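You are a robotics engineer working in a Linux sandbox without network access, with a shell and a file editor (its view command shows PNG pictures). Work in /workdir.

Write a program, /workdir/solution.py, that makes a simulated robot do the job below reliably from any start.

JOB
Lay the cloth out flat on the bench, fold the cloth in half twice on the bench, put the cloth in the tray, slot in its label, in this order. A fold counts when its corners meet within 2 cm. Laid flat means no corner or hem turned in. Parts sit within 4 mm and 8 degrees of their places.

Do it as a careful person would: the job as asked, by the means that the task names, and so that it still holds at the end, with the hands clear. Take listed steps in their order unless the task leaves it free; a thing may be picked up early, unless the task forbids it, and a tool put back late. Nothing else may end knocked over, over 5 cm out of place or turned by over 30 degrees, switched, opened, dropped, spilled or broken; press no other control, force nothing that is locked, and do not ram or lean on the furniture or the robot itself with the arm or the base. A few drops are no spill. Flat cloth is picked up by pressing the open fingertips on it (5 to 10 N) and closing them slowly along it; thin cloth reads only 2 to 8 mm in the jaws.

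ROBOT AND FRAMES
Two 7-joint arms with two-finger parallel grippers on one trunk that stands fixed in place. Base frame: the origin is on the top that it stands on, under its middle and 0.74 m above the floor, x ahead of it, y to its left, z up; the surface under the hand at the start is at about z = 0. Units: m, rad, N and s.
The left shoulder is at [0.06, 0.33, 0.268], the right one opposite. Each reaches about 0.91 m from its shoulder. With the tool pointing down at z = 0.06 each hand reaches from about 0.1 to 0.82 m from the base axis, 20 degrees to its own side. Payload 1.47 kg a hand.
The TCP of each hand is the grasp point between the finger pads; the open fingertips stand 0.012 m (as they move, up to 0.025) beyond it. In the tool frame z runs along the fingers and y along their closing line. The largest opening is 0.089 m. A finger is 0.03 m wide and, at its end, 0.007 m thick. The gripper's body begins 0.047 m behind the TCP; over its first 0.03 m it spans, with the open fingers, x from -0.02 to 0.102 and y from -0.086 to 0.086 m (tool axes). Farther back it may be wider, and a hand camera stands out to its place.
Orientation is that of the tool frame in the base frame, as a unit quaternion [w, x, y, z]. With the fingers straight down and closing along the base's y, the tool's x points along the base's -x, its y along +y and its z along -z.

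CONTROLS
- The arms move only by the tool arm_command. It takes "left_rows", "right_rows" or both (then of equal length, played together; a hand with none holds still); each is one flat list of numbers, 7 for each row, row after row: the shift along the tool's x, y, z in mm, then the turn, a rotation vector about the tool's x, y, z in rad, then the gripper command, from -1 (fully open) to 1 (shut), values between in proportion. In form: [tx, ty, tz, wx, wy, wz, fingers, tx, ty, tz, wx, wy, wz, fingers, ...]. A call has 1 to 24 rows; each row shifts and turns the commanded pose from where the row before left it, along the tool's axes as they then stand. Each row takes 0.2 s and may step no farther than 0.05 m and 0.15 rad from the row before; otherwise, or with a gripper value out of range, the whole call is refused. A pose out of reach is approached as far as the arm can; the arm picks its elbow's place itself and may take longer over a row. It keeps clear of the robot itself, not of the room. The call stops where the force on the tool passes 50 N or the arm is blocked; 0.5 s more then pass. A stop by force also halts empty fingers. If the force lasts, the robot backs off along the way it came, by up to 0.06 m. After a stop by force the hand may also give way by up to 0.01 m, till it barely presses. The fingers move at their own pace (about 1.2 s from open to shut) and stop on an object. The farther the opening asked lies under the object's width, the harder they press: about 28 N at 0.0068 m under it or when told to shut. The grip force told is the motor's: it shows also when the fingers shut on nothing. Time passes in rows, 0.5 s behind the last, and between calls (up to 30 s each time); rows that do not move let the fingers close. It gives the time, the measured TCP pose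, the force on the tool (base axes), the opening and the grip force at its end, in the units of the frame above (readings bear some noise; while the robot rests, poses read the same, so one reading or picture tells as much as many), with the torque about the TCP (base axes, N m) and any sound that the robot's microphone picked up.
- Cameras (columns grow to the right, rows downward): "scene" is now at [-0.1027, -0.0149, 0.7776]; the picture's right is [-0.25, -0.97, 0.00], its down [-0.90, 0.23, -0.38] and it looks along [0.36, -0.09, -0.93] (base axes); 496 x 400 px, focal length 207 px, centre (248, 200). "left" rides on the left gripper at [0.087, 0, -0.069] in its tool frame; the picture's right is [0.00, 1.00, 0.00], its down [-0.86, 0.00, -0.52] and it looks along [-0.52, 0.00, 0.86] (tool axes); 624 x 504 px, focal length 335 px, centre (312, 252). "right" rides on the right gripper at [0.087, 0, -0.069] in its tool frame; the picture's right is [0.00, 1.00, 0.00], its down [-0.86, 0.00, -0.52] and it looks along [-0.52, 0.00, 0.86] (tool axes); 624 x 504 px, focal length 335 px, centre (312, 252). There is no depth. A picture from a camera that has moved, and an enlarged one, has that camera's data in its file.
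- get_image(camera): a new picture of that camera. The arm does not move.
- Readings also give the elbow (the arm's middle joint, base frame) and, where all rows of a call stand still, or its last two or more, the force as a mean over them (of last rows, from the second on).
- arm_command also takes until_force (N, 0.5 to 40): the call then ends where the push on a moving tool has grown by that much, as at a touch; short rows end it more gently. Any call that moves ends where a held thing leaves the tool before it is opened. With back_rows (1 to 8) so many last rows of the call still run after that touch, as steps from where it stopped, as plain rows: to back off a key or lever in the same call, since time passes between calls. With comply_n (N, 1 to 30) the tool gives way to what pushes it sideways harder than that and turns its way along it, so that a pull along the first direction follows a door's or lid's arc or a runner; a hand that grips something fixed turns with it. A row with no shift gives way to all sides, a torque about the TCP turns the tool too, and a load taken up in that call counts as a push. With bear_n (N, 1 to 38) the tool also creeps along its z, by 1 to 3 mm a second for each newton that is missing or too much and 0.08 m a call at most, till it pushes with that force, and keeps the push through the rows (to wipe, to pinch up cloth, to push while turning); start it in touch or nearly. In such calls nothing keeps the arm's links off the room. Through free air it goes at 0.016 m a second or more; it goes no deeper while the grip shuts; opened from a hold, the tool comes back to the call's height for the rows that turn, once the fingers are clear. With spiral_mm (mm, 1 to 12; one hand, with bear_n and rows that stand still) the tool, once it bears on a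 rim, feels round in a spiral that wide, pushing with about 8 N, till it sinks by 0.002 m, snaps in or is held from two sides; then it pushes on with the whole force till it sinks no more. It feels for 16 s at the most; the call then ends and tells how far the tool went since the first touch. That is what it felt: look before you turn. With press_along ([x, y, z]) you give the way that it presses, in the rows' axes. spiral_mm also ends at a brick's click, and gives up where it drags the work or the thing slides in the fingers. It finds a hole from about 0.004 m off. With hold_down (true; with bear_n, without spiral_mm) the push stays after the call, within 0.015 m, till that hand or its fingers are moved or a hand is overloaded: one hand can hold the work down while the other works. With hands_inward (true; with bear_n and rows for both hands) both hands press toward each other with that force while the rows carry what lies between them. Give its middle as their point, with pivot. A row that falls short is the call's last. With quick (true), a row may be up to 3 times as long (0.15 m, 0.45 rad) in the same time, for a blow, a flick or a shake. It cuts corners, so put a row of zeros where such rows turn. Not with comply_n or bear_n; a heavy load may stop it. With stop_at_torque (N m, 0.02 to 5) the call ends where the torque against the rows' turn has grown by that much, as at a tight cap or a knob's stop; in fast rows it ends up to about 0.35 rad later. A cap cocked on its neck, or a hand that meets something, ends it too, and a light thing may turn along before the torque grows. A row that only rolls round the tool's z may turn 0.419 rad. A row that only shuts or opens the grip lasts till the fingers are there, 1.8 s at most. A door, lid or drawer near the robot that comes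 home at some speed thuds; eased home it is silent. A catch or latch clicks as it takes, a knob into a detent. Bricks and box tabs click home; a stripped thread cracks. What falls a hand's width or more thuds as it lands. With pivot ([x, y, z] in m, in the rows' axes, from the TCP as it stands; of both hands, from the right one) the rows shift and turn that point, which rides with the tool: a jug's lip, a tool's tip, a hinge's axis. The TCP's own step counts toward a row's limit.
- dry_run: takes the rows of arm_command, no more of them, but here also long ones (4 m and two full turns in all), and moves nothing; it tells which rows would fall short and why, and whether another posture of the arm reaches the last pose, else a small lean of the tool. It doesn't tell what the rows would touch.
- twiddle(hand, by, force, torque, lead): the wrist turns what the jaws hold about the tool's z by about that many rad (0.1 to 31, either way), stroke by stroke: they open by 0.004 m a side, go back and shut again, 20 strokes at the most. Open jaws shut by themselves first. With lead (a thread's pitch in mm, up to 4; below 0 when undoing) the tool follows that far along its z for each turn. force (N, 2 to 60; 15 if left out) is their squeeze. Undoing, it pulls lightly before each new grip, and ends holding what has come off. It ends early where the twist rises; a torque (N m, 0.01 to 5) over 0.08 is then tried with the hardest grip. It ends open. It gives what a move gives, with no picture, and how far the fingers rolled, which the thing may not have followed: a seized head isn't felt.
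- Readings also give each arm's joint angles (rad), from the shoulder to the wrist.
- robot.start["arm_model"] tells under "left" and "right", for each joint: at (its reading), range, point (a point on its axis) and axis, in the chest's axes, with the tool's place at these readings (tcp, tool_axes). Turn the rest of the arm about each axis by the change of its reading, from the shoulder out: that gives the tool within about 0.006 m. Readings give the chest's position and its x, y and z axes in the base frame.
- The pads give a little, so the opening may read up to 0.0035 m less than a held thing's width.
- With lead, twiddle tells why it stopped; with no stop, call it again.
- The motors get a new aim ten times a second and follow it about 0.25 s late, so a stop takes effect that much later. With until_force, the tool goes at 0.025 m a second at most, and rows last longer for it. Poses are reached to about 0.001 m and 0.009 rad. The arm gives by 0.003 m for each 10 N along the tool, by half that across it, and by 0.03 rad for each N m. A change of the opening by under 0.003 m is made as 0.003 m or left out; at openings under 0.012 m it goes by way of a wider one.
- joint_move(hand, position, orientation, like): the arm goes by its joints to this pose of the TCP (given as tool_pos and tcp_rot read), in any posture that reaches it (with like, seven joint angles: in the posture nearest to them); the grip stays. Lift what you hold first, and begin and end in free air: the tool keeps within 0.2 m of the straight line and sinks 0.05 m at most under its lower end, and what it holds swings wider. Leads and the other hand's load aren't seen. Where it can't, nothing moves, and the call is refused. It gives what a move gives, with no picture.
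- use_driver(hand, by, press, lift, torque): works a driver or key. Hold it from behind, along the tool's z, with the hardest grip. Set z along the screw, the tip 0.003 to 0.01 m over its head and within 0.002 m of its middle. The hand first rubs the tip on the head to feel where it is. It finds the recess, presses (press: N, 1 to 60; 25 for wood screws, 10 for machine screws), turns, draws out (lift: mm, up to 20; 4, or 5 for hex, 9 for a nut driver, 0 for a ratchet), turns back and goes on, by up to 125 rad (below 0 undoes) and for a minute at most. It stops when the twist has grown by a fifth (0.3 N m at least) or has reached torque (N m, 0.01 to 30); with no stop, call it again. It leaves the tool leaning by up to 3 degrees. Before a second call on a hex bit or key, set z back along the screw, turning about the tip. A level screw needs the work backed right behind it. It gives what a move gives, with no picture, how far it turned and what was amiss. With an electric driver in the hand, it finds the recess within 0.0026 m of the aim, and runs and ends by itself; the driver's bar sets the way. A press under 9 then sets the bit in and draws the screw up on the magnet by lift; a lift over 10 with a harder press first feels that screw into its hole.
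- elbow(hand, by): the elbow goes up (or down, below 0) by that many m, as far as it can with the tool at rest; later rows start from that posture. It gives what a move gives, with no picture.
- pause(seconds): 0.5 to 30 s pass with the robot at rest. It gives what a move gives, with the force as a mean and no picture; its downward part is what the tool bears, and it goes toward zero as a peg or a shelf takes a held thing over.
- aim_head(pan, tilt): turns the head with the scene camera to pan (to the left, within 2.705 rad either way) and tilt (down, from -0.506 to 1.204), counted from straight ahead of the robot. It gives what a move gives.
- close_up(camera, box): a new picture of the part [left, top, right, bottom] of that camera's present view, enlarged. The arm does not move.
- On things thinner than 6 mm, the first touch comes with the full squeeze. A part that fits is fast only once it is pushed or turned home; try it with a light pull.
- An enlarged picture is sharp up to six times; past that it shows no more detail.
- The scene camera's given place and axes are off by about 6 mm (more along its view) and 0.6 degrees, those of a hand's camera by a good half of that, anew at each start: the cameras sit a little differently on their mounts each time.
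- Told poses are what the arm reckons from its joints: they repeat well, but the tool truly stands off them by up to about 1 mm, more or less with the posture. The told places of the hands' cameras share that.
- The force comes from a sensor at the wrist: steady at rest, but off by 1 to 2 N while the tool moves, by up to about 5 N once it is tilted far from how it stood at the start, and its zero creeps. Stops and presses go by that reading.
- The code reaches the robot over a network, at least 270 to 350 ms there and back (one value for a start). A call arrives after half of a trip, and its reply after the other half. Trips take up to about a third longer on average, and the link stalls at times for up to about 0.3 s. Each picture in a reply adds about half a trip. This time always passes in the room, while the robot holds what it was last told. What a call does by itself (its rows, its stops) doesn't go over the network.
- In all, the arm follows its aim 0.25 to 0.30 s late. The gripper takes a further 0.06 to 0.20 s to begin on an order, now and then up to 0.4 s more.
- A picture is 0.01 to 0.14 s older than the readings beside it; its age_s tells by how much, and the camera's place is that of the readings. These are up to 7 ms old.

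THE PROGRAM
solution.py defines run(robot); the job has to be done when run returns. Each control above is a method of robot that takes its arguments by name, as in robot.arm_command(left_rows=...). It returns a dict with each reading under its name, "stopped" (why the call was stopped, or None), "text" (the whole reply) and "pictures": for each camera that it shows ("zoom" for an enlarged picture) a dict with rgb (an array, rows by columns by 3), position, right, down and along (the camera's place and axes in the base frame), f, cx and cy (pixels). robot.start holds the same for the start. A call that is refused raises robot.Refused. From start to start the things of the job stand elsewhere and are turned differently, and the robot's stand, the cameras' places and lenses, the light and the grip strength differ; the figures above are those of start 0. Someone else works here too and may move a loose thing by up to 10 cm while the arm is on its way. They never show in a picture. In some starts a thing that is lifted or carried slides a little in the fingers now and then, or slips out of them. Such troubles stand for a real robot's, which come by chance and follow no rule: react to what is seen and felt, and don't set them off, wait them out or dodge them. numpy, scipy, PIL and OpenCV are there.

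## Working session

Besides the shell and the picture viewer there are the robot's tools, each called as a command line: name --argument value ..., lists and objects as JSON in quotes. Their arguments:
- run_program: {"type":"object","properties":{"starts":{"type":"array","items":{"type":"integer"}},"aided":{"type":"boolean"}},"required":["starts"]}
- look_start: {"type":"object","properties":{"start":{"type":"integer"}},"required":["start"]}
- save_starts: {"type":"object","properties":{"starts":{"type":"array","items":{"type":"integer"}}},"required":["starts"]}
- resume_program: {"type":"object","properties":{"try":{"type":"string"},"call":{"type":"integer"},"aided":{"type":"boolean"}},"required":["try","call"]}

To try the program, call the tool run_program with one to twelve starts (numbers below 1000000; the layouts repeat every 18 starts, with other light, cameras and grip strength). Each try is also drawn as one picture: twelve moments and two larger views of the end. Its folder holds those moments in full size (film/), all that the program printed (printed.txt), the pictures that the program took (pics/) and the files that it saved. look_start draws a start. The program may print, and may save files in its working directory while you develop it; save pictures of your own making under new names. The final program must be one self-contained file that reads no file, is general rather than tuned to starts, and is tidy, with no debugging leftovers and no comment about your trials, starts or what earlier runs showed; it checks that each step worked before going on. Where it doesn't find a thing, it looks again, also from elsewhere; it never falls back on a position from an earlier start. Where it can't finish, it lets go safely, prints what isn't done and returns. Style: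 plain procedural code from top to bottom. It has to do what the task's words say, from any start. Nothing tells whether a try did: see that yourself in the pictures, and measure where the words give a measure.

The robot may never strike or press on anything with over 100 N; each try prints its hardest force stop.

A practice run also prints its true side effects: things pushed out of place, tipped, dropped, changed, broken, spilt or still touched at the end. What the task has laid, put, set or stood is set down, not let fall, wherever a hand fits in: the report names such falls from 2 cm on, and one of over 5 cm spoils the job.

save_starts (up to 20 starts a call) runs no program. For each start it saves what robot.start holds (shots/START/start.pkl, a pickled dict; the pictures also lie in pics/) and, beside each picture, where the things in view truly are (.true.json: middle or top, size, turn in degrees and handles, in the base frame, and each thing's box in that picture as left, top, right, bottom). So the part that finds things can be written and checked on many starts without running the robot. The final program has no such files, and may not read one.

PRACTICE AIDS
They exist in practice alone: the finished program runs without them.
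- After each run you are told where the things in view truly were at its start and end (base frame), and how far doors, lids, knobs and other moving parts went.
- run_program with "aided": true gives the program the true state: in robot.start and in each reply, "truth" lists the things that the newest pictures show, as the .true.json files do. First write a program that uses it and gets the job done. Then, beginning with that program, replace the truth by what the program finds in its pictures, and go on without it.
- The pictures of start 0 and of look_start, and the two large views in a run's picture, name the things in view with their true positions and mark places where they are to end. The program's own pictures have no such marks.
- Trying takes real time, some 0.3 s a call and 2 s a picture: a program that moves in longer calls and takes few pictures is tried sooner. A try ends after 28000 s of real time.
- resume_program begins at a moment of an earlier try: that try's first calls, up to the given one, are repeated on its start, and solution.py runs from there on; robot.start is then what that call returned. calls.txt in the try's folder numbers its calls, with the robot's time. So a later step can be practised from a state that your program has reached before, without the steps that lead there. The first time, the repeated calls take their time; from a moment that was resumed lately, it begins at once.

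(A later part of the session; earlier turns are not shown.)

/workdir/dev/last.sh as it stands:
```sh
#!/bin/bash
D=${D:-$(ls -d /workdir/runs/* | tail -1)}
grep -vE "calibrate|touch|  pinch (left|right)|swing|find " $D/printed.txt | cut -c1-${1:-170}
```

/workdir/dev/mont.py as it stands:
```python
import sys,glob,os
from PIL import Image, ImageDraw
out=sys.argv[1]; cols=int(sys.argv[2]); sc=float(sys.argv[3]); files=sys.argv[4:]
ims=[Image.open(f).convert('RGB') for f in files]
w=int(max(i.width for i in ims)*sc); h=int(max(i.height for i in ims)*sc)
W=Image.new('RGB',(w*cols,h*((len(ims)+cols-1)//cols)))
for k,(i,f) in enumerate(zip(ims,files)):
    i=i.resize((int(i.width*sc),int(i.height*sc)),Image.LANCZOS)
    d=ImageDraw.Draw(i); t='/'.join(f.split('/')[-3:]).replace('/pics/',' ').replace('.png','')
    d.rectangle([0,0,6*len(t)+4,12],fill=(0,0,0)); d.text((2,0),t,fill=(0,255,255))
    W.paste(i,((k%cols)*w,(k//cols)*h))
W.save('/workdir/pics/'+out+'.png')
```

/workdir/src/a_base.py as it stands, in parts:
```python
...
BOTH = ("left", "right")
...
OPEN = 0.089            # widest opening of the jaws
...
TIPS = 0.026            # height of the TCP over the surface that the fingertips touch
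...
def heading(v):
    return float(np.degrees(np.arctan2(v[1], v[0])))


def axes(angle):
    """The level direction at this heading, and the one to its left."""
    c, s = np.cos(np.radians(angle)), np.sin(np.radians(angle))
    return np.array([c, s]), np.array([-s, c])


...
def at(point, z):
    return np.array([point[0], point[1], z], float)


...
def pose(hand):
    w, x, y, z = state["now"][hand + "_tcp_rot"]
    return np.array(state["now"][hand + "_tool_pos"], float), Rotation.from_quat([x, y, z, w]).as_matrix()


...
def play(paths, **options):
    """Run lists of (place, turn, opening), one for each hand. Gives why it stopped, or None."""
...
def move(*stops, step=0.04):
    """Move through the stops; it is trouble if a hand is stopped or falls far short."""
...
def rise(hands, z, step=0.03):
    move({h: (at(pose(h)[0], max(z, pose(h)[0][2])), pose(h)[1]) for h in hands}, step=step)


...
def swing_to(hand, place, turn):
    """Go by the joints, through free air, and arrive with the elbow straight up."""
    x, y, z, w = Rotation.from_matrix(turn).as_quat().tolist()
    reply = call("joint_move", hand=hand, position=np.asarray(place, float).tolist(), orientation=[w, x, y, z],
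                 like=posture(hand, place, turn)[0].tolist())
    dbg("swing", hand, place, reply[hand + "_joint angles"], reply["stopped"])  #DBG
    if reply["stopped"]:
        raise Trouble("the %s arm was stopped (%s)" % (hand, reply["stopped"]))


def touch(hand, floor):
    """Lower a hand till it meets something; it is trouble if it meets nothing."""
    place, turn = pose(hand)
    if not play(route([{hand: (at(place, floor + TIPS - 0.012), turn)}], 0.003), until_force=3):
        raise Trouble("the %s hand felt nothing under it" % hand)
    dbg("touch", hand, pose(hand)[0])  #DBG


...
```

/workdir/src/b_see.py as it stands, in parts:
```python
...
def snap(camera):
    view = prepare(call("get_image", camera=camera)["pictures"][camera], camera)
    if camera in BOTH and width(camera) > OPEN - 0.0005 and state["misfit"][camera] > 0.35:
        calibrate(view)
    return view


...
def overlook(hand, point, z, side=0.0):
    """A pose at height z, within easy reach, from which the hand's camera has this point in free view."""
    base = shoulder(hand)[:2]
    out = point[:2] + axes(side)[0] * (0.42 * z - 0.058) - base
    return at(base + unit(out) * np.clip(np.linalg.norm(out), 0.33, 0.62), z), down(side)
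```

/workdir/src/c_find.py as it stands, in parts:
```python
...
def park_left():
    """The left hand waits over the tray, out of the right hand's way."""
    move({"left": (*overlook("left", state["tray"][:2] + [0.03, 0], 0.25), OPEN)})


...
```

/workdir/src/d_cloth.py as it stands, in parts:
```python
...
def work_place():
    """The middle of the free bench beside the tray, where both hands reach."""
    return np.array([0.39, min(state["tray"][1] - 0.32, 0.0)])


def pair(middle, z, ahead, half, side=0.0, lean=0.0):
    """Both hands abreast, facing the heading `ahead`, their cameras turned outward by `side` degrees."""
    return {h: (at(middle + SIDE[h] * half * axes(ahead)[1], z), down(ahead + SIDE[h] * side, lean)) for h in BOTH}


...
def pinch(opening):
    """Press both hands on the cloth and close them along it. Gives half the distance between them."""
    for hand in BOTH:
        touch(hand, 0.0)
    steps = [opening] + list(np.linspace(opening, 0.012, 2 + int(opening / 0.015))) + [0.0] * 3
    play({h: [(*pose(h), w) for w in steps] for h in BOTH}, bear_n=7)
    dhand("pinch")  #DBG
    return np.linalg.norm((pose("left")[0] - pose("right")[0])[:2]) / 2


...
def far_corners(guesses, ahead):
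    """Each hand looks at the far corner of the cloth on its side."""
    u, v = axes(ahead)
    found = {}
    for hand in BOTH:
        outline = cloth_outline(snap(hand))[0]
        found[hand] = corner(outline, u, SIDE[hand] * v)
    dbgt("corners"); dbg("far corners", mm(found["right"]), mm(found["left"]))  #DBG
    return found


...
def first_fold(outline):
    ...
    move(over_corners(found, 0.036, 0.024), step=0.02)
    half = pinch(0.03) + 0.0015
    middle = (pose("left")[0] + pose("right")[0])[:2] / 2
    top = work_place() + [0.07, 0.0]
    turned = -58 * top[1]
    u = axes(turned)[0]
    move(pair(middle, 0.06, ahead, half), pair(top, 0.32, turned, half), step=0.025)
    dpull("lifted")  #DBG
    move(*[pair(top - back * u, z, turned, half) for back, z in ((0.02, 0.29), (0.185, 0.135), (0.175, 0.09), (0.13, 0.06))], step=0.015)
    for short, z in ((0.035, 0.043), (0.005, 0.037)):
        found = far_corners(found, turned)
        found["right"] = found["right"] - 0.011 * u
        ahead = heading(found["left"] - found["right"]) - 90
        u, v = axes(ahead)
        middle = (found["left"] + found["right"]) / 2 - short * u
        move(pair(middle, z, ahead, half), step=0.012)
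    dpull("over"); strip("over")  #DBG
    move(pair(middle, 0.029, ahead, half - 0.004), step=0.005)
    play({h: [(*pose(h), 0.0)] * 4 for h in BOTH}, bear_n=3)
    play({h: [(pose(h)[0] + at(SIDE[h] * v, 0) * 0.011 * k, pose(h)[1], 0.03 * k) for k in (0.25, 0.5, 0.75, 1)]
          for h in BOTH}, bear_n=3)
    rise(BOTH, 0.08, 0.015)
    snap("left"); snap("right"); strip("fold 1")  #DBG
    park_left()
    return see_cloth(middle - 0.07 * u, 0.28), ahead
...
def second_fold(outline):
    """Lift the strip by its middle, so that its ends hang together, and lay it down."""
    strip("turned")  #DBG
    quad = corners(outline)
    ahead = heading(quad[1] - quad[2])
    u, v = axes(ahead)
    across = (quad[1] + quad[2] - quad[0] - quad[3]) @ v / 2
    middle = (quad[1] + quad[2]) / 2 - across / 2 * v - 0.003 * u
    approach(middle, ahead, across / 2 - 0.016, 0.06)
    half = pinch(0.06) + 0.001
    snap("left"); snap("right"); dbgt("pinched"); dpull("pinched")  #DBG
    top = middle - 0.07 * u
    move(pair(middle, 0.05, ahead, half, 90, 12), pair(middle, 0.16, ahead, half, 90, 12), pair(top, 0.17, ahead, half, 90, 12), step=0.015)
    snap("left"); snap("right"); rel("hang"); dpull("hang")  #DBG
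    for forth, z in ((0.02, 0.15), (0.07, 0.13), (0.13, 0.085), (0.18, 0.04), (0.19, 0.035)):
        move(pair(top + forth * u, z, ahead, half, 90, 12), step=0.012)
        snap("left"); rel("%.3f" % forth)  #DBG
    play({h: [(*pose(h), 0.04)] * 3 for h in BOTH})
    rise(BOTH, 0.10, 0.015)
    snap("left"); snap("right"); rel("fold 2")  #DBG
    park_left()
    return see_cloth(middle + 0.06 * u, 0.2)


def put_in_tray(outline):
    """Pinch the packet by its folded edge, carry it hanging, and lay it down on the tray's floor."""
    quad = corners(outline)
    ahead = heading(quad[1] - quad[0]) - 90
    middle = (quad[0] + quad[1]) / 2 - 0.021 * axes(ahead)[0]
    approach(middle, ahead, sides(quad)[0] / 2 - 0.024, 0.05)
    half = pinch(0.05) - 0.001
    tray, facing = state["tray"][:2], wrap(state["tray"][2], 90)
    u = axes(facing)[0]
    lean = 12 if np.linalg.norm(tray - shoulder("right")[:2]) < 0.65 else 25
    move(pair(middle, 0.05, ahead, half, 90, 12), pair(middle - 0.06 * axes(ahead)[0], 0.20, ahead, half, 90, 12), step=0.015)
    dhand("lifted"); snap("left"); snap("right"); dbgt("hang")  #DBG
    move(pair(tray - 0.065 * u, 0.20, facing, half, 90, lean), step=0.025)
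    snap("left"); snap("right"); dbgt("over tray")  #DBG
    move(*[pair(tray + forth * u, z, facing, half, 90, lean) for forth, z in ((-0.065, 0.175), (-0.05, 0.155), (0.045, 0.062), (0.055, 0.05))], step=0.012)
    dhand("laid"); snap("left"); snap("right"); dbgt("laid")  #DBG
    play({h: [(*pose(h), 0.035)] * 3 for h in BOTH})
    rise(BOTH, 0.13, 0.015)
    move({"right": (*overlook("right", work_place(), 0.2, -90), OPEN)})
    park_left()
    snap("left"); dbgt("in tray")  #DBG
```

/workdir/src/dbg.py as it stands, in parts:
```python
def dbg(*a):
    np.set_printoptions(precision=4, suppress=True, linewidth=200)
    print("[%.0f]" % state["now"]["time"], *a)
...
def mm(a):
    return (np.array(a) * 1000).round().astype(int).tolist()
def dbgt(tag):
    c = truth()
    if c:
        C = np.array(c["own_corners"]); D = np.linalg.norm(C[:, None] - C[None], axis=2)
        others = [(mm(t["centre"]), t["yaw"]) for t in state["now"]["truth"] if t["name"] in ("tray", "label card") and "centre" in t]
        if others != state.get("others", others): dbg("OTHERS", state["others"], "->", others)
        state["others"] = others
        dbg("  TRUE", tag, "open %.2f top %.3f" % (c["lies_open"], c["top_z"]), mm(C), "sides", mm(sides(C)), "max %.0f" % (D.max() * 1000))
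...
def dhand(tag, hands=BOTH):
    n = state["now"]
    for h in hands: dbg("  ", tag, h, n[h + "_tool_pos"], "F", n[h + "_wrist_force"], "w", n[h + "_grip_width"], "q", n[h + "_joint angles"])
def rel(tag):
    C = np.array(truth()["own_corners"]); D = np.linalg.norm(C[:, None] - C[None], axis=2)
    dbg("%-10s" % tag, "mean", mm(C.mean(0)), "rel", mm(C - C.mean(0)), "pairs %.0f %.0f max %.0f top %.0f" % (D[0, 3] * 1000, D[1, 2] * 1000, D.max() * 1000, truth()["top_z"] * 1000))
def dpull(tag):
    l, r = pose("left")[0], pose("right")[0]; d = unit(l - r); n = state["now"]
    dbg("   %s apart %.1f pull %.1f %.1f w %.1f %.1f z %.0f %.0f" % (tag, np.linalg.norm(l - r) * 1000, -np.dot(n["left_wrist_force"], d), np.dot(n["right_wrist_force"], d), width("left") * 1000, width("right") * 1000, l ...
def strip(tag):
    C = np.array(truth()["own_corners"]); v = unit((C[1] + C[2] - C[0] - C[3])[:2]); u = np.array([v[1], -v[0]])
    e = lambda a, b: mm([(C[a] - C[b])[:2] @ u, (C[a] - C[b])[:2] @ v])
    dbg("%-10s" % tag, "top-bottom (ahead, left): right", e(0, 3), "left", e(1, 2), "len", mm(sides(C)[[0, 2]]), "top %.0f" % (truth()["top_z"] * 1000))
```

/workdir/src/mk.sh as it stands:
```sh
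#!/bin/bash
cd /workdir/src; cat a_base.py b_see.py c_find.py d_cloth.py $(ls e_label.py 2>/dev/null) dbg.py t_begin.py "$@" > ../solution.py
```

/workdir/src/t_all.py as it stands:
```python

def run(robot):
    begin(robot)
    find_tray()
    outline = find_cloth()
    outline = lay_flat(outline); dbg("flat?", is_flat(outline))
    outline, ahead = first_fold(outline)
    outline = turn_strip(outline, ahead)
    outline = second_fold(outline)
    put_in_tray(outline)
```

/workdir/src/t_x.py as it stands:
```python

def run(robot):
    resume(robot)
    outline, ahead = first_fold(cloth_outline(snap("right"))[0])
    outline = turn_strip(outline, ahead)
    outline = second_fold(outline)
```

View /workdir/pics/m.png

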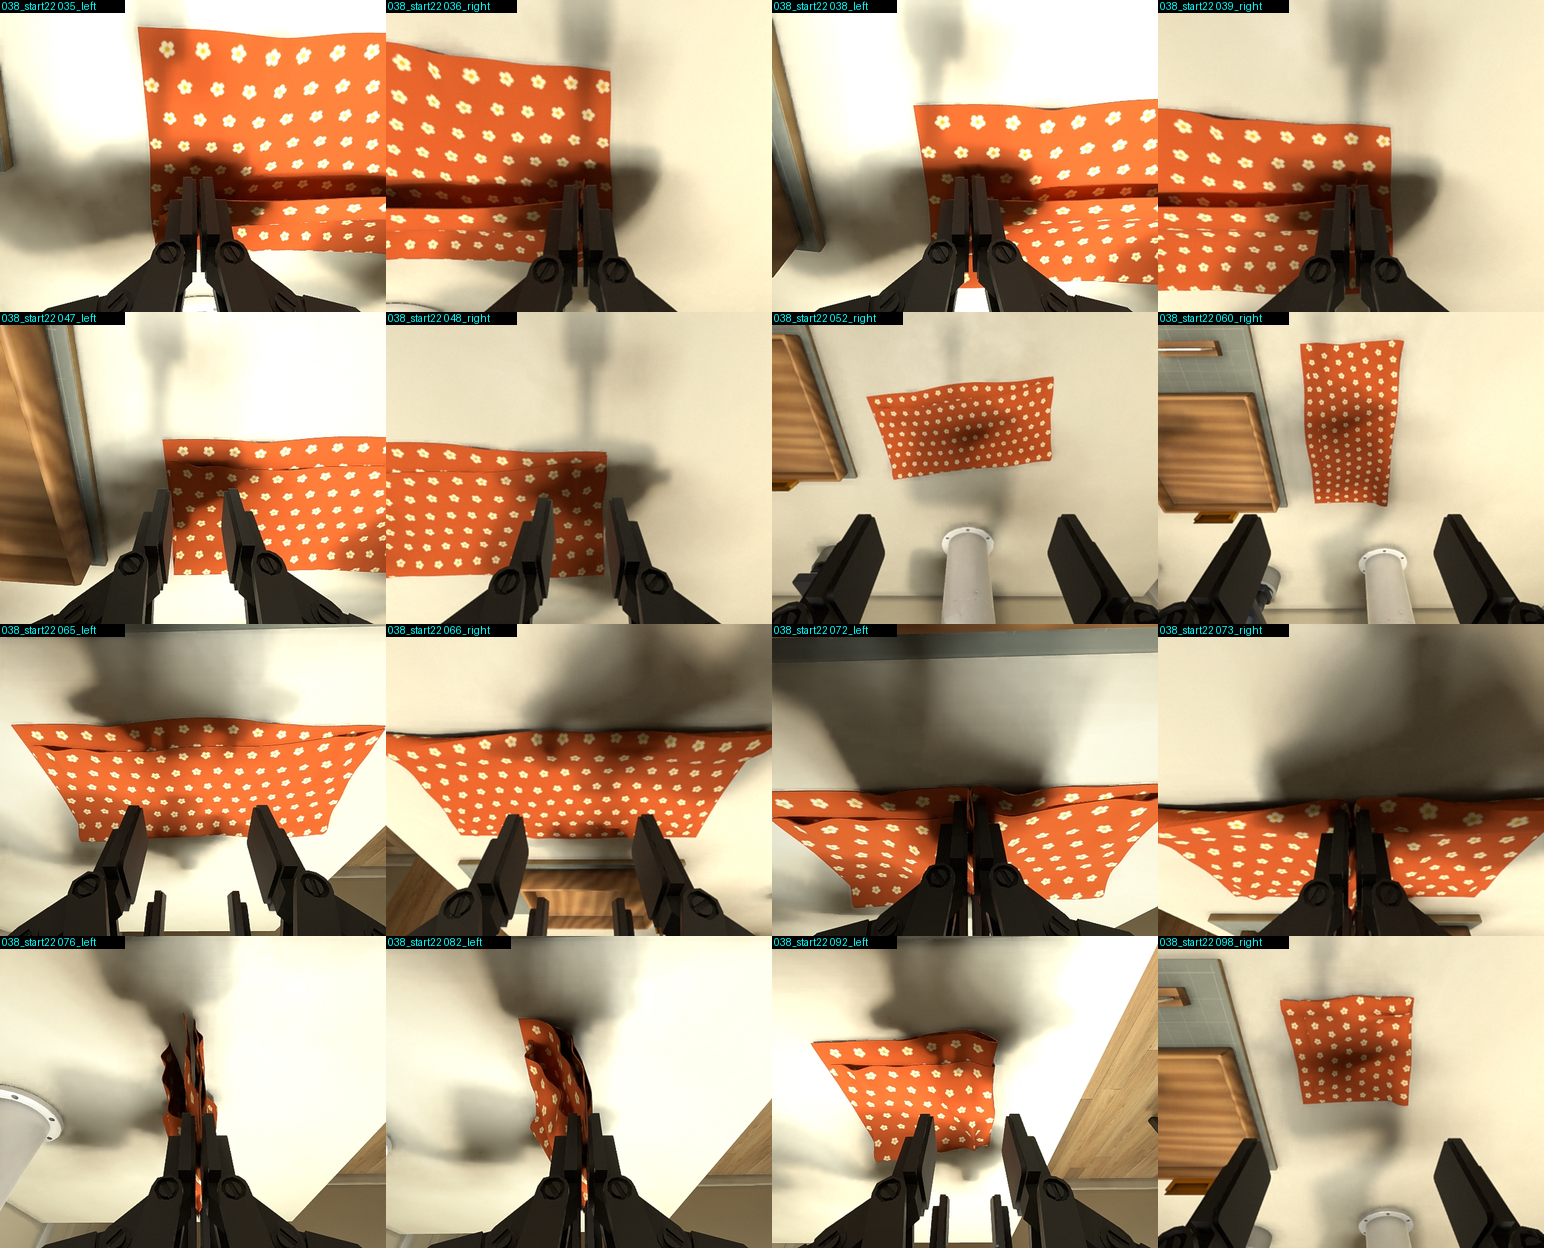

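```bash
cd /workdir/src && python3 - <<'EOF'
s=open('d_cloth.py').read()
a=s.index('    move(*[pair(top - back * u, z, turned, half)'); b=s.index('    dpull("over")')
s=s[:a]+'''    move(*[pair(top - back * u, z, turned, half) for back, z in ((0.02, 0.29), (0.185, 0.135), (0.165, 0.105))], step=0.015)
    for short in (0.07, 0.045, 0.02, 0.0):
        found = far_corners(found, turned)
        found["right"] = found["right"] - 0.010 * u
        ahead = heading(found["left"] - found["right"]) - 90
        u, v = axes(ahead)
        middle = (found["left"] + found["right"]) / 2 - (short + 0.005) * u
        stop = pair(middle, 0.0, ahead, half)
        move({h: (at(stop[h][0], TIPS + max(0.01, 0.004 + short * {"left": 0.95, "right": 0.7}[h])), stop[h][1]) for h in BOTH}, step=0.012)
'''+s[b:]
s=s.replace('''dbgt("corners"); dbg("far corners", mm(found["right"]), mm(found["left"]))''','''dbg("far corners", mm(found["right"]), mm(found["left"])); strip("")''')
open('d_cloth.py','w').write(s)
EOF
./mk.sh t_x.py
```

```text
(no output)
```

resume_program --try "032_start22" --call 12 --aided true

```text
start 22: the program ran to its end; ended at 157 s after 69 calls; force stops 0; side effects: none; picture: runs/039_start22/film.png
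truly, at the start (base frame, m): cloth middle [0.213, -0.71, 0.006], its own corners [[0.334, -0.832, 0.003], [0.365, -0.625, 0.005], [0.075, -0.61, 0.001], [0.068, -0.747, 0.001]], 59% lying open; bench top [0.225, -0.22, 0.0], turned 90.0 degrees; tray top [0.38, 0.01, 0.014], turned 90.0 degrees; label card middle [0.55, -0.03, 0.035], turned 90.0 degrees; tray middle [0.38, 0.01, 0.037], turned 90.0 degrees; fabric project board middle [0.42, 0.01, 0.012], turned 90.0 degrees
truly, at the end (base frame, m): cloth middle [0.475, -0.253, 0.005], its own corners [[0.407, -0.184, 0.001], [0.399, -0.201, 0.004], [0.398, -0.18, 0.003], [0.404, -0.183, 0.002]], 26% lying open; bench top [0.225, -0.22, 0.0], turned 90.0 degrees; tray top [0.38, 0.01, 0.014], turned 90.0 degrees; label card middle [0.55, -0.03, 0.035], turned 90.0 degrees; tray middle [0.38, 0.01, 0.037], turned 90.0 degrees; fabric project board middle [0.42, 0.01, 0.012], turned 90.0 degrees
, -455] [394, -178]
[66]            top-bottom (ahead, left): right [-43, 20] left [-58, -23] len [239, 281] top 59
[69] far corners [428, -452] [405, -172]
[69]            top-bottom (ahead, left): right [-19, 21] left [-32, -24] len [239, 284] top 34
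[71]    over apart 231.1 pull 3.5 3.6 w 2.0 2.5 z 36 36
[71] over       top-bottom (ahead, left): right [-1, 18] left [-21, -20] len [248, 286] top 21
[78] fold 1     top-bottom (ahead, left): right [0, 0] left [-20, -1] len [291, 292] top 13
[84] calibrate right [-0.5 -1.1  6.2  2.4 -0.1  0.1] 0.42
[84] seen [[425, -455], [421, -165], [262, -167], [280, -470]] [290, 159, 303, 145] 0.0422
[89] touch right [ 0.3478 -0.3141  0.0203]
[101] calibrate right [-0.4 -1.6  6.3 -2.3 -0.9  1. ] 9.95
[101] seen [[558, -322], [551, -178], [262, -175], [257, -329]] [144, 289, 154, 301] 0.0413
[101] turned     top-bottom (ahead, left): right [0, 0] left [-19, -3] len [290, 293] top 13
[115] touch left [ 0.4042 -0.1925  0.0256]
[117] touch right [ 0.4026 -0.3088  0.0251]
[127]    pinch left [0.4061, -0.1943, 0.029] F [-0.8, 1.3, 8.4] w 0.0031 q [0.977, 0.681, -0.016, 1.731, 0.237, 0.565, 2.337]
[127]    pinch right [0.4037, -0.3092, 0.0287] F [-0.7, -0.9, 7.2] w 0.0092 q [-0.197, 0.042, 0.201, 2.686, 0.459, 0.452, 1.159]
[127]   TRUE pinched open 0.42 top 0.025 [[524, -178, 2], [284, -197, 2], [286, -175, 1], [524, -178, 1]] sides [241, 22, 238, 1] max 241
[127]    pinched apart 114.9 pull -1.3 -0.9 w 3.1 9.2 z 29 29
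[132] hang       mean [330, -182, 14] rel [[4, 2, 1], [-2, -17, 2], [-6, 8, -4], [3, 6, 1]] pairs 4 26 max 26 top 161
[132]    hang apart 117.3 pull -0.0 0.3 w 3.1 7.6 z 164 167
[134] 0.020      mean [351, -180, 2] rel [[5, 3, 0], [-5, -16, 1], [-4, 8, -1], [4, 5, 0]] pairs 2 24 max 24 top 146
[137] 0.070      mean [354, -179, 1] rel [[7, 1, 0], [-9, -13, 0], [-2, 8, 0], [3, 3, 0]] pairs 4 22 max 22 top 126
[140] 0.130      mean [369, -180, 2] rel [[6, 2, -2], [-6, -13, 2], [-2, 9, 0], [3, 3, 0]] pairs 3 22 max 22 top 80
[142] 0.180      mean [395, -186, 2] rel [[6, 3, -2], [-5, -15, 2], [-3, 9, 0], [3, 4, 0]] pairs 3 23 max 23 top 36
[144] 0.190      mean [402, -188, 2] rel [[5, 4, -2], [-3, -14, 2], [-4, 7, 0], [2, 4, 0]] pairs 3 21 max 21 top 31
[148] fold 2     mean [402, -187, 2] rel [[5, 3, -2], [-3, -14, 2], [-4, 7, 0], [2, 4, 0]] pairs 3 21 max 21 top 23
[156] calibrate right [-0.4 -1.1  6.   1.7 -1.3 -0.2] 0.49
[156] seen [[547, -325], [542, -165], [398, -181], [401, -336]] [159, 144, 156, 146] 0.0213
```

```bash
cd /workdir && dev/last.sh | head -16
```

```text
[37] far corners [523, -468] [542, -190]
[37]            top-bottom (ahead, left): right [275, -12] left [300, -13] len [278, 280] top 8
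[55]    lifted apart 230.0 pull 3.1 3.1 w 2.0 2.5 z 313 317
[61] far corners [440, -457] [359, -191]
[61]            top-bottom (ahead, left): right [-94, 11] left [-117, -29] len [239, 279] top 92
[63] far corners [437, -456] [382, -183]
[63]            top-bottom (ahead, left): right [-71, 17] left [-95, -24] len [241, 281] top 81
[66] far corners [432, -455] [394, -178]
[66]            top-bottom (ahead, left): right [-43, 20] left [-58, -23] len [239, 281] top 59
[69] far corners [428, -452] [405, -172]
[69]            top-bottom (ahead, left): right [-19, 21] left [-32, -24] len [239, 284] top 34
[71]    over apart 231.1 pull 3.5 3.6 w 2.0 2.5 z 36 36
[71] over       top-bottom (ahead, left): right [-1, 18] left [-21, -20] len [248, 286] top 21
[78] fold 1     top-bottom (ahead, left): right [0, 0] left [-20, -1] len [291, 292] top 13
[84] seen [[425, -455], [421, -165], [262, -167], [280, -470]] [290, 159, 303, 145] 0.0422
[101] seen [[558, -322], [551, -178], [262, -175], [257, -329]] [144, 289, 154, 301] 0.0413
```

```bash
cd /workdir/src && python3 - <<'EOF'
s=open('d_cloth.py').read()
a=s.index('    for short in (0.07, 0.045'); b=s.index('    dpull("over")')
s=s[:a]+'''    for short in (0.07, 0.03, 0.0):
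        found = far_corners(found, turned)
        ahead = heading(found["left"] - found["right"]) - 90 + 0.8
        u, v = axes(ahead)
        middle = (found["left"] + found["right"]) / 2 - (short + 0.010) * u - 0.003 * v
        move(pair(middle, TIPS + max(0.01, 0.004 + 0.7 * short), ahead, half), step=0.012)
'''+s[b:]
s=s.replace('''    for forth, z in ((0.02, 0.15), (0.07, 0.13), (0.13, 0.085), (0.18, 0.04), (0.19, 0.035)):
        move(pair(top + forth * u, z, ahead, half, 90, 12), step=0.012)
        snap("left"); rel("%.3f" % forth)  #DBG
''','''    move(*[pair(top + forth * u, z, ahead, half, 90, 12)
           for forth, z in ((0.02, 0.15), (0.07, 0.13), (0.13, 0.085), (0.18, 0.04), (0.19, 0.035))], step=0.012)
''')
a=s.index('    dhand("lifted"); snap("left"); snap("right"); dbgt("hang")  #DBG\n    move(pair(tray')
s=s[:a]+'''    snap("left"); snap("right"); rel("hang"); dpull("hang")  #DBG
    move(pair(tray - 0.085 * u, 0.20, facing, half, 90, lean), step=0.025)
    snap("left"); snap("right"); rel("over tray"); dpull("over")  #DBG
    move(*[pair(tray + forth * u, z, facing, half, 90, lean)
           for forth, z in ((-0.085, 0.17), (-0.075, 0.155), (-0.04, 0.137), (0.01, 0.095), (0.055, 0.055), (0.06, 0.05))], step=0.012)
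    snap("left"); snap("right"); rel("laid"); dpull("laid")  #DBG
    play({h: [(*pose(h), 0.035)] * 3 for h in BOTH})
    rise(BOTH, 0.13, 0.015)
    move({"right": (*overlook("right", work_place(), 0.2, -90), OPEN)})
    park_left()
    snap("left"); rel("in tray")  #DBG
'''
s=s.replace('half = pinch(0.05) - 0.001','half = pinch(0.05) + 0.001')
s=s.replace('''dbg("far corners", mm(found["right"]), mm(found["left"])); strip("")''','''dbg("far corners", mm(found["right"]), mm(found["left"]))''')
s=s.replace('''snap("left"); snap("right"); dbgt("pinched"); dpull("pinched")''','''dpull("pinched")''')
open('d_cloth.py','w').write(s)
s=open('a_base.py').read()
s=s.replace('''    dbg("touch", hand, pose(hand)[0])  #DBG\n''','').replace('''    dbg("swing", hand, place, reply[hand + "_joint angles"], reply["stopped"])  #DBG\n''','')
open('a_base.py','w').write(s)
s=open('d_cloth.py').read()
s=s.replace('''    dhand("pinch")  #DBG\n''','')
open('d_cloth.py','w').write(s)
EOF
./mk.sh t_all.py
```

```text
(no output)
```

run_program --starts '[22,21,1,7]' --aided true

```text
start 22: the program crashed; ended at 175 s after 77 calls; force stops 0; side effects: cover cotton is still touched; picture: runs/040_start22/film.png
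truly, at the start (base frame, m): cloth middle [0.213, -0.71, 0.006], its own corners [[0.334, -0.832, 0.003], [0.365, -0.625, 0.005], [0.075, -0.61, 0.001], [0.068, -0.747, 0.001]], 59% lying open; bench top [0.225, -0.22, 0.0], turned 90.0 degrees; tray top [0.38, 0.01, 0.014], turned 90.0 degrees; label card middle [0.55, -0.03, 0.035], turned 90.0 degrees; tray middle [0.38, 0.01, 0.037], turned 90.0 degrees; fabric project board middle [0.42, 0.01, 0.012], turned 90.0 degrees
truly, at the end (base frame, m): cloth middle [0.298, -0.003, 0.13], its own corners [[0.308, 0.038, 0.035], [0.293, 0.062, 0.076], [0.289, 0.076, 0.07], [0.304, 0.077, 0.067]], 8% lying open; bench top [0.225, -0.22, 0.0], turned 90.0 degrees; tray top [0.38, 0.01, 0.014], turned 90.0 degrees; label card middle [0.55, -0.03, 0.035], turned 90.0 degrees; tray middle [0.38, 0.01, 0.037], turned 90.0 degrees; fabric project board middle [0.42, 0.01, 0.012], turned 90.0 degrees
ners [438, -457] [355, -188]
[63] far corners [453, -452] [371, -182]
[66] far corners [453, -451] [378, -181]
[69]    over apart 231.8 pull 4.7 4.7 w 2.5 2.5 z 36 37
[69] over       top-bottom (ahead, left): right [-3, 20] left [-14, -21] len [241, 283] top 22
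[76] fold 1     top-bottom (ahead, left): right [1, -4] left [-12, -2] len [291, 289] top 15
[82] calibrate right [-0.5 -0.9  6.2  4.9  0.1  0. ] 0.41
[82] seen [[456, -457], [380, -176], [232, -212], [320, -504]] [290, 152, 305, 143] 0.0413
[98] calibrate right [-0.1 -1.7  6.4 -3.2 -3.6  1.7] 7.91
[98] seen [[560, -323], [554, -180], [265, -179], [257, -327]] [143, 289, 149, 303] 0.0409
[98] turned     top-bottom (ahead, left): right [1, -4] left [-12, -2] len [292, 290] top 15
[124]    pinched apart 111.0 pull -1.1 0.6 w 3.1 8.1 z 29 29
[128] hang       mean [337, -188, 15] rel [[6, 4, 2], [-3, -11, 2], [-5, 2, -5], [3, 6, 2]] pairs 4 14 max 17 top 164
[128]    hang apart 113.2 pull 1.0 1.2 w 3.1 6.4 z 164 166
[138] fold 2     mean [406, -186, 2] rel [[11, 7, -1], [-3, -10, 2], [-7, 2, 0], [0, 2, -1]] pairs 12 13 max 22 top 20
[146] seen [[553, -327], [543, -166], [401, -184], [398, -337]] [162, 144, 153, 155] 0.0216
[169] short left [ 0.4641 -0.1949  0.2   ] [-0.0012  0.0014 -0.0079]
[169] hang       mean [459, -189, 57] rel [[1, -23, -25], [-2, -2, 13], [-5, 12, 7], [5, 13, 5]] pairs 47 16 max 48 top 192
[169]    hang apart 115.6 pull 0.5 0.9 w 3.6 8.1 z 192 195
[175] STOP stopped in row 13 (left hand): the arm was blocked (forearm on something outside); the commanded pose is now the measured one
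[175] short left [0.294  0.0663 0.2   ] [ 0.0036 -0.0094 -0.0037]
Traceback (most recent call last):
  File "solution.py", line 601, in run
    put_in_tray(outline)
    ~~~~~~~~~~~^^^^^^^^^
  File "solution.py", line 529, in put_in_tray
    move(pair(tray - 0.085 * u, 0.20, facing, half, 90, lean), step=0.025)
    ~~~~^^^^^^^^^^^^^^^^^^^^^^^^^^^^^^^^^^^^^^^^^^^^^^^^^^^^^^^^^^^^^^^^^^
  File "solution.py", line 122, in move
    raise Trouble("the %s hand did not get there (%s)" % (hand, stopped or "out of reach"))
<run_path>.Trouble: the left hand did not get there (stopped in row 13 (left hand): the arm was blocked (forearm on something outside); the commanded pose is now the measured one)

start 21: the program ran to its end; ended at 185 s after 88 calls; force stops 0; side effects: none; picture: runs/040_start21/film.png
truly, at the start (base frame, m): cloth middle [0.294, -0.287, 0.006], its own corners [[0.414, -0.409, 0.003], [0.447, -0.204, 0.005], [0.157, -0.186, 0.001], [0.149, -0.324, 0.001]], 60% lying open; bench top [0.225, 0.18, 0.0], turned 90.0 degrees; tray top [0.38, 0.41, 0.014], turned 90.0 degrees; label card middle [0.55, 0.37, 0.035], turned 90.0 degrees; tray middle [0.38, 0.41, 0.037], turned 90.0 degrees; fabric project board middle [0.42, 0.41, 0.012], turned 90.0 degrees
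truly, at the end (base frame, m): cloth middle [0.403, 0.408, 0.021], its own corners [[0.361, 0.505, 0.015], [0.339, 0.46, 0.018], [0.334, 0.471, 0.017], [0.357, 0.501, 0.017]], 25% lying open; bench top [0.225, 0.18, 0.0], turned 90.0 degrees; tray top [0.38, 0.41, 0.014], turned 90.0 degrees; label card middle [0.55, 0.37, 0.035], turned 90.0 degrees; tray middle [0.38, 0.41, 0.037], turned 90.0 degrees; fabric project board middle [0.42, 0.41, 0.012], turned 90.0 degrees
[0] find scene 2 0.95 [0.3772 0.4106 0.4076]
[4] calibrate left [ 4.8  2.5 -6.4 -1.4  1.9 -1.1] 0.25
[4] find left 2 0.86 [0.3798 0.4093 0.0156]
[9] calibrate right [  2.1   3.8   4.4 -15.9  -0.5  -2.3] 1.32
[9] seen [[413, -408], [443, -204], [154, -187], [145, -329]] [205, 290, 142, 279] 0.0486
[26] seen [[515, -159], [539, 119], [244, 145], [239, -135]] [279, 297, 280, 277] 0.0800
[26] flat? True
[33] far corners [519, -160] [545, 119]
[50]    lifted apart 229.6 pull 3.0 2.2 w 1.9 2.4 z 315 315
[56] far corners [390, -134] [403, 147]
[58] far corners [405, -132] [418, 148]
[61] far corners [406, -132] [421, 149]
[64]    over apart 231.6 pull 4.6 4.1 w 2.4 2.4 z 36 37
[64] over       top-bottom (ahead, left): right [-1, 17] left [-11, -21] len [245, 283] top 22
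[70] fold 1     top-bottom (ahead, left): right [0, -2] left [-11, -6] len [289, 293] top 14
[76] calibrate right [ 2.3  4.7  4.3 -7.1 -2.2 -1.9] 0.41
[76] seen [[405, -136], [424, 156], [272, 166], [259, -138]] [293, 152, 305, 146] 0.0423
[93] calibrate right [ 2.2  4.9  4.2 -5.  -2.  -2. ] 0.50
[93] seen [[558, -13], [555, 132], [262, 137], [253, -12]] [144, 293, 149, 304] 0.0417
[93] turned     top-bottom (ahead, left): right [1, -2] left [-10, -5] len [290, 293] top 14
[117]    pinched apart 113.7 pull -0.2 -0.5 w 4.0 2.9 z 28 28
[121] hang       mean [330, 126, 17] rel [[2, 12, 1], [0, -21, 3], [-3, -7, -4], [1, 15, 2]] pairs 3 16 max 36 top 164
[121]    hang apart 115.9 pull 0.7 0.8 w 4.0 2.9 z 166 167
[131] fold 2     mean [405, 127, 3] rel [[5, 11, -2], [-2, -18, 1], [-6, -4, 1], [2, 11, -2]] pairs 3 15 max 30 top 17
[139] calibrate right [ 2.2  5.   4.2 -3.9 -2.1 -2. ] 0.37
[139] seen [[543, -17], [543, 143], [399, 137], [400, -28]] [159, 144, 165, 143] 0.0223
[162] hang       mean [455, 132, 77] rel [[10, 11, 1], [-6, -24, 1], [-6, 0, -5], [2, 14, 2]] pairs 9 25 max 39 top 198
[162]    hang apart 112.3 pull 0.7 0.9 w 4.0 9.1 z 196 196
[167] over tray  mean [296, 462, 84] rel [[20, 9, 1], [-27, -20, 4], [-4, 1, -5], [12, 9, -1]] pairs 8 33 max 55 top 210
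[167]    over apart 110.0 pull 0.5 0.3 w 4.0 9.1 z 201 201
[173] laid       mean [354, 484, 17] rel [[14, 19, -2], [-10, -23, 1], [-14, -11, 1], [11, 16, 1]] pairs 5 13 max 48 top 58
[173]    laid apart 110.1 pull 0.0 0.3 w 4.0 9.1 z 50 50
[185] in tray    mean [348, 484, 17] rel [[13, 21, -2], [-9, -24, 1], [-14, -13, 0], [9, 17, 0]] pairs 6 12 max 50 top 45

start 1: the program crashed; ended at 168 s after 77 calls; force stops 0; side effects: cover cotton is still touched; picture: runs/040_start1/film.png
truly, at the start (base frame, m): cloth middle [0.209, -0.663, 0.006], its own corners [[0.367, -0.728, 0.003], [0.317, -0.526, 0.005], [0.043, -0.624, 0.001], [0.091, -0.754, 0.001]], 60% lying open; bench top [0.225, -0.22, 0.0], turned 90.0 degrees; tray top [0.38, 0.01, 0.014], turned 90.0 degrees; label card middle [0.55, -0.03, 0.035], turned 90.0 degrees; tray middle [0.38, 0.01, 0.037], turned 90.0 degrees; fabric project board middle [0.42, 0.01, 0.012], turned 90.0 degrees
truly, at the end (base frame, m): cloth middle [0.295, -0.005, 0.135], its own corners [[0.299, 0.074, 0.079], [0.3, 0.045, 0.076], [0.299, 0.063, 0.072], [0.299, 0.068, 0.079]], 7% lying open; bench top [0.225, -0.22, 0.0], turned 90.0 degrees; tray top [0.38, 0.01, 0.014], turned 90.0 degrees; label card middle [0.55, -0.03, 0.035], turned 90.0 degrees; tray middle [0.38, 0.01, 0.037], turned 90.0 degrees; fabric project board middle [0.42, 0.01, 0.012], turned 90.0 degrees
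315 316
[59] far corners [441, -458] [358, -190]
[62] far corners [446, -455] [370, -186]
[64] far corners [446, -455] [371, -184]
[67]    over apart 232.9 pull 5.5 5.8 w 2.1 2.3 z 36 37
[67] over       top-bottom (ahead, left): right [1, 13] left [-11, -22] len [248, 283] top 22
[73] fold 1     top-bottom (ahead, left): right [3, -8] left [-10, -1] len [294, 287] top 15
[78] calibrate right [-1.   1.3  3.3  8.3  2.6 -3.4] 0.44
[78] seen [[450, -462], [371, -181], [225, -217], [312, -509]] [292, 150, 305, 146] 0.0417
[94] calibrate right [-1.4  0.6  3.4  2.2  5.5 -3.6] 6.84
[94] seen [[552, -333], [563, -189], [277, -156], [250, -302]] [144, 288, 149, 303] 0.0411
[94] turned     top-bottom (ahead, left): right [3, -8] left [-9, -2] len [290, 284] top 15
[119]    pinched apart 111.6 pull -0.9 0.4 w 3.1 9.6 z 28 29
[123] hang       mean [350, -168, 17] rel [[7, 3, 1], [-5, -11, 2], [-7, 4, -5], [6, 5, 2]] pairs 2 17 max 19 top 162
[123]    hang apart 113.3 pull 2.0 1.8 w 3.1 9.6 z 164 166
[133] fold 2     mean [419, -173, 2] rel [[8, 6, -1], [-5, -11, 2], [-6, 3, 1], [2, 2, -1]] pairs 7 14 max 22 top 20
[141] calibrate right [-1.1  0.9  3.   4.5  2.9 -4.5] 0.38
[141] seen [[539, -340], [556, -179], [412, -167], [383, -322]] [161, 145, 158, 156] 0.0220
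[163] hang       mean [469, -174, 71] rel [[2, 8, 1], [0, -15, 1], [-2, 1, -5], [1, 5, 2]] pairs 3 16 max 23 top 194
[163]    hang apart 113.4 pull 0.9 1.0 w 10.9 8.1 z 193 195
[168] STOP stopped in row 13 (left hand): the arm was blocked (forearm on something outside); the commanded pose is now the measured one
[168] short left [0.2931 0.065  0.2   ] [ 0.0066 -0.0223 -0.0024]
Traceback (most recent call last):
  File "solution.py", line 601, in run
    put_in_tray(outline)
    ~~~~~~~~~~~^^^^^^^^^
  File "solution.py", line 529, in put_in_tray
    move(pair(tray - 0.085 * u, 0.20, facing, half, 90, lean), step=0.025)
    ~~~~^^^^^^^^^^^^^^^^^^^^^^^^^^^^^^^^^^^^^^^^^^^^^^^^^^^^^^^^^^^^^^^^^^
  File "solution.py", line 122, in move
    raise Trouble("the %s hand did not get there (%s)" % (hand, stopped or "out of reach"))
<run_path>.Trouble: the left hand did not get there (stopped in row 13 (left hand): the arm was blocked (forearm on something outside); the commanded pose is now the measured one)

start 7: the program crashed; ended at 180 s after 77 calls; force stops 0; side effects: cover cotton is still touched; picture: runs/040_start7/film.png
truly, at the start (base frame, m): cloth middle [0.292, -0.7, 0.006], its own corners [[0.433, -0.796, 0.003], [0.425, -0.588, 0.005], [0.137, -0.628, 0.001], [0.157, -0.765, 0.001]], 59% lying open; bench top [0.225, -0.22, 0.0], turned 90.0 degrees; tray top [0.38, 0.01, 0.014], turned 90.0 degrees; label card middle [0.55, -0.03, 0.035], turned 90.0 degrees; tray middle [0.38, 0.01, 0.037], turned 90.0 degrees; fabric project board middle [0.42, 0.01, 0.012], turned 90.0 degrees
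truly, at the end (base frame, m): cloth middle [0.291, -0.011, 0.14], its own corners [[0.292, 0.011, 0.045], [0.277, 0.034, 0.08], [0.286, 0.051, 0.07], [0.3, 0.063, 0.068]], 7% lying open; bench top [0.225, -0.22, 0.0], turned 90.0 degrees; tray top [0.38, 0.01, 0.014], turned 90.0 degrees; label card middle [0.55, -0.03, 0.035], turned 90.0 degrees; tray middle [0.38, 0.01, 0.037], turned 90.0 degrees; fabric project board middle [0.42, 0.01, 0.012], turned 90.0 degrees
9], [244, -446]] [280, 295, 277, 274] 0.0795
[30] flat? True
[35] far corners [519, -471] [541, -191]
[59]    lifted apart 229.3 pull 2.5 2.3 w 2.3 2.3 z 314 317
[64] far corners [445, -455] [355, -191]
[67] far corners [447, -455] [370, -186]
[70] far corners [448, -454] [374, -183]
[73]    over apart 230.0 pull 3.6 3.4 w 2.3 2.3 z 35 37
[73] over       top-bottom (ahead, left): right [2, 14] left [-17, -21] len [248, 283] top 22
[80] fold 1     top-bottom (ahead, left): right [2, -6] left [-13, -11] len [292, 297] top 15
[85] seen [[447, -458], [376, -167], [228, -203], [308, -497]] [299, 152, 305, 144] 0.0430
[101] seen [[551, -330], [558, -186], [260, -172], [249, -321]] [144, 299, 149, 302] 0.0423
[101] turned     top-bottom (ahead, left): right [1, -5] left [-13, -10] len [292, 297] top 14
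[125]    pinched apart 113.1 pull -0.0 -0.2 w 3.6 2.7 z 28 29
[129] hang       mean [339, -183, 16] rel [[8, 10, 0], [-10, -21, 5], [-5, -1, -3], [7, 12, -1]] pairs 2 22 max 38 top 157
[129]    hang apart 114.7 pull 0.3 -0.0 w 2.7 2.7 z 164 166
[139] fold 2     mean [404, -182, 2] rel [[11, 11, -1], [-4, -18, 2], [-5, 0, 1], [0, 8, -1]] pairs 11 18 max 33 top 25
[147] seen [[527, -335], [543, -180], [400, -172], [390, -338]] [156, 144, 166, 137] 0.0212
[175] hang       mean [451, -194, 63] rel [[0, -13, -14], [-3, -13, 10], [-3, 7, 3], [5, 19, 1]] pairs 36 21 max 36 top 200
[175]    hang apart 107.2 pull 2.2 2.6 w 6.7 4.0 z 193 195
[180] STOP stopped in row 13 (left hand): the arm was blocked (forearm on something outside); the commanded pose is now the measured one
[180] short left [0.292  0.0616 0.2   ] [ 0.0048 -0.0202 -0.0028]
Traceback (most recent call last):
  File "solution.py", line 601, in run
    put_in_tray(outline)
    ~~~~~~~~~~~^^^^^^^^^
  File "solution.py", line 529, in put_in_tray
    move(pair(tray - 0.085 * u, 0.20, facing, half, 90, lean), step=0.025)
    ~~~~^^^^^^^^^^^^^^^^^^^^^^^^^^^^^^^^^^^^^^^^^^^^^^^^^^^^^^^^^^^^^^^^^^
  File "solution.py", line 122, in move
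    raise Trouble("the %s hand did not get there (%s)" % (hand, stopped or "out of reach"))
<run_path>.Trouble: the left hand did not get there (stopped in row 13 (left hand): the arm was blocked (forearm on something outside); the commanded pose is now the measured one)
```

```bash
cd /workdir && python3 dev/mont.py m 6 0.42 $(for s in 21 7 1 22; do ls runs/040_start$s/pics/*.png | grep -v /000_ | sed -n '16,27p'; done | head -48); ls runs/040_start21/pics/*.png | xargs -n1 basename | tr '\n' ' '
```

```text
000_left.png 000_right.png 000_scene.png 002_left.png 006_right.png 016_right.png 020_left.png 021_right.png 031_left.png 032_right.png 034_left.png 035_right.png 038_left.png 039_right.png 046_left.png 047_right.png 051_right.png 061_right.png 065_left.png 066_right.png 074_left.png 075_right.png 080_left.png 081_right.png 085_right.png 089_left.png 090_right.png 098_left.png 099_right.png 101_left.png 102_right.png 105_left.png 106_right.png 112_left.png 
```

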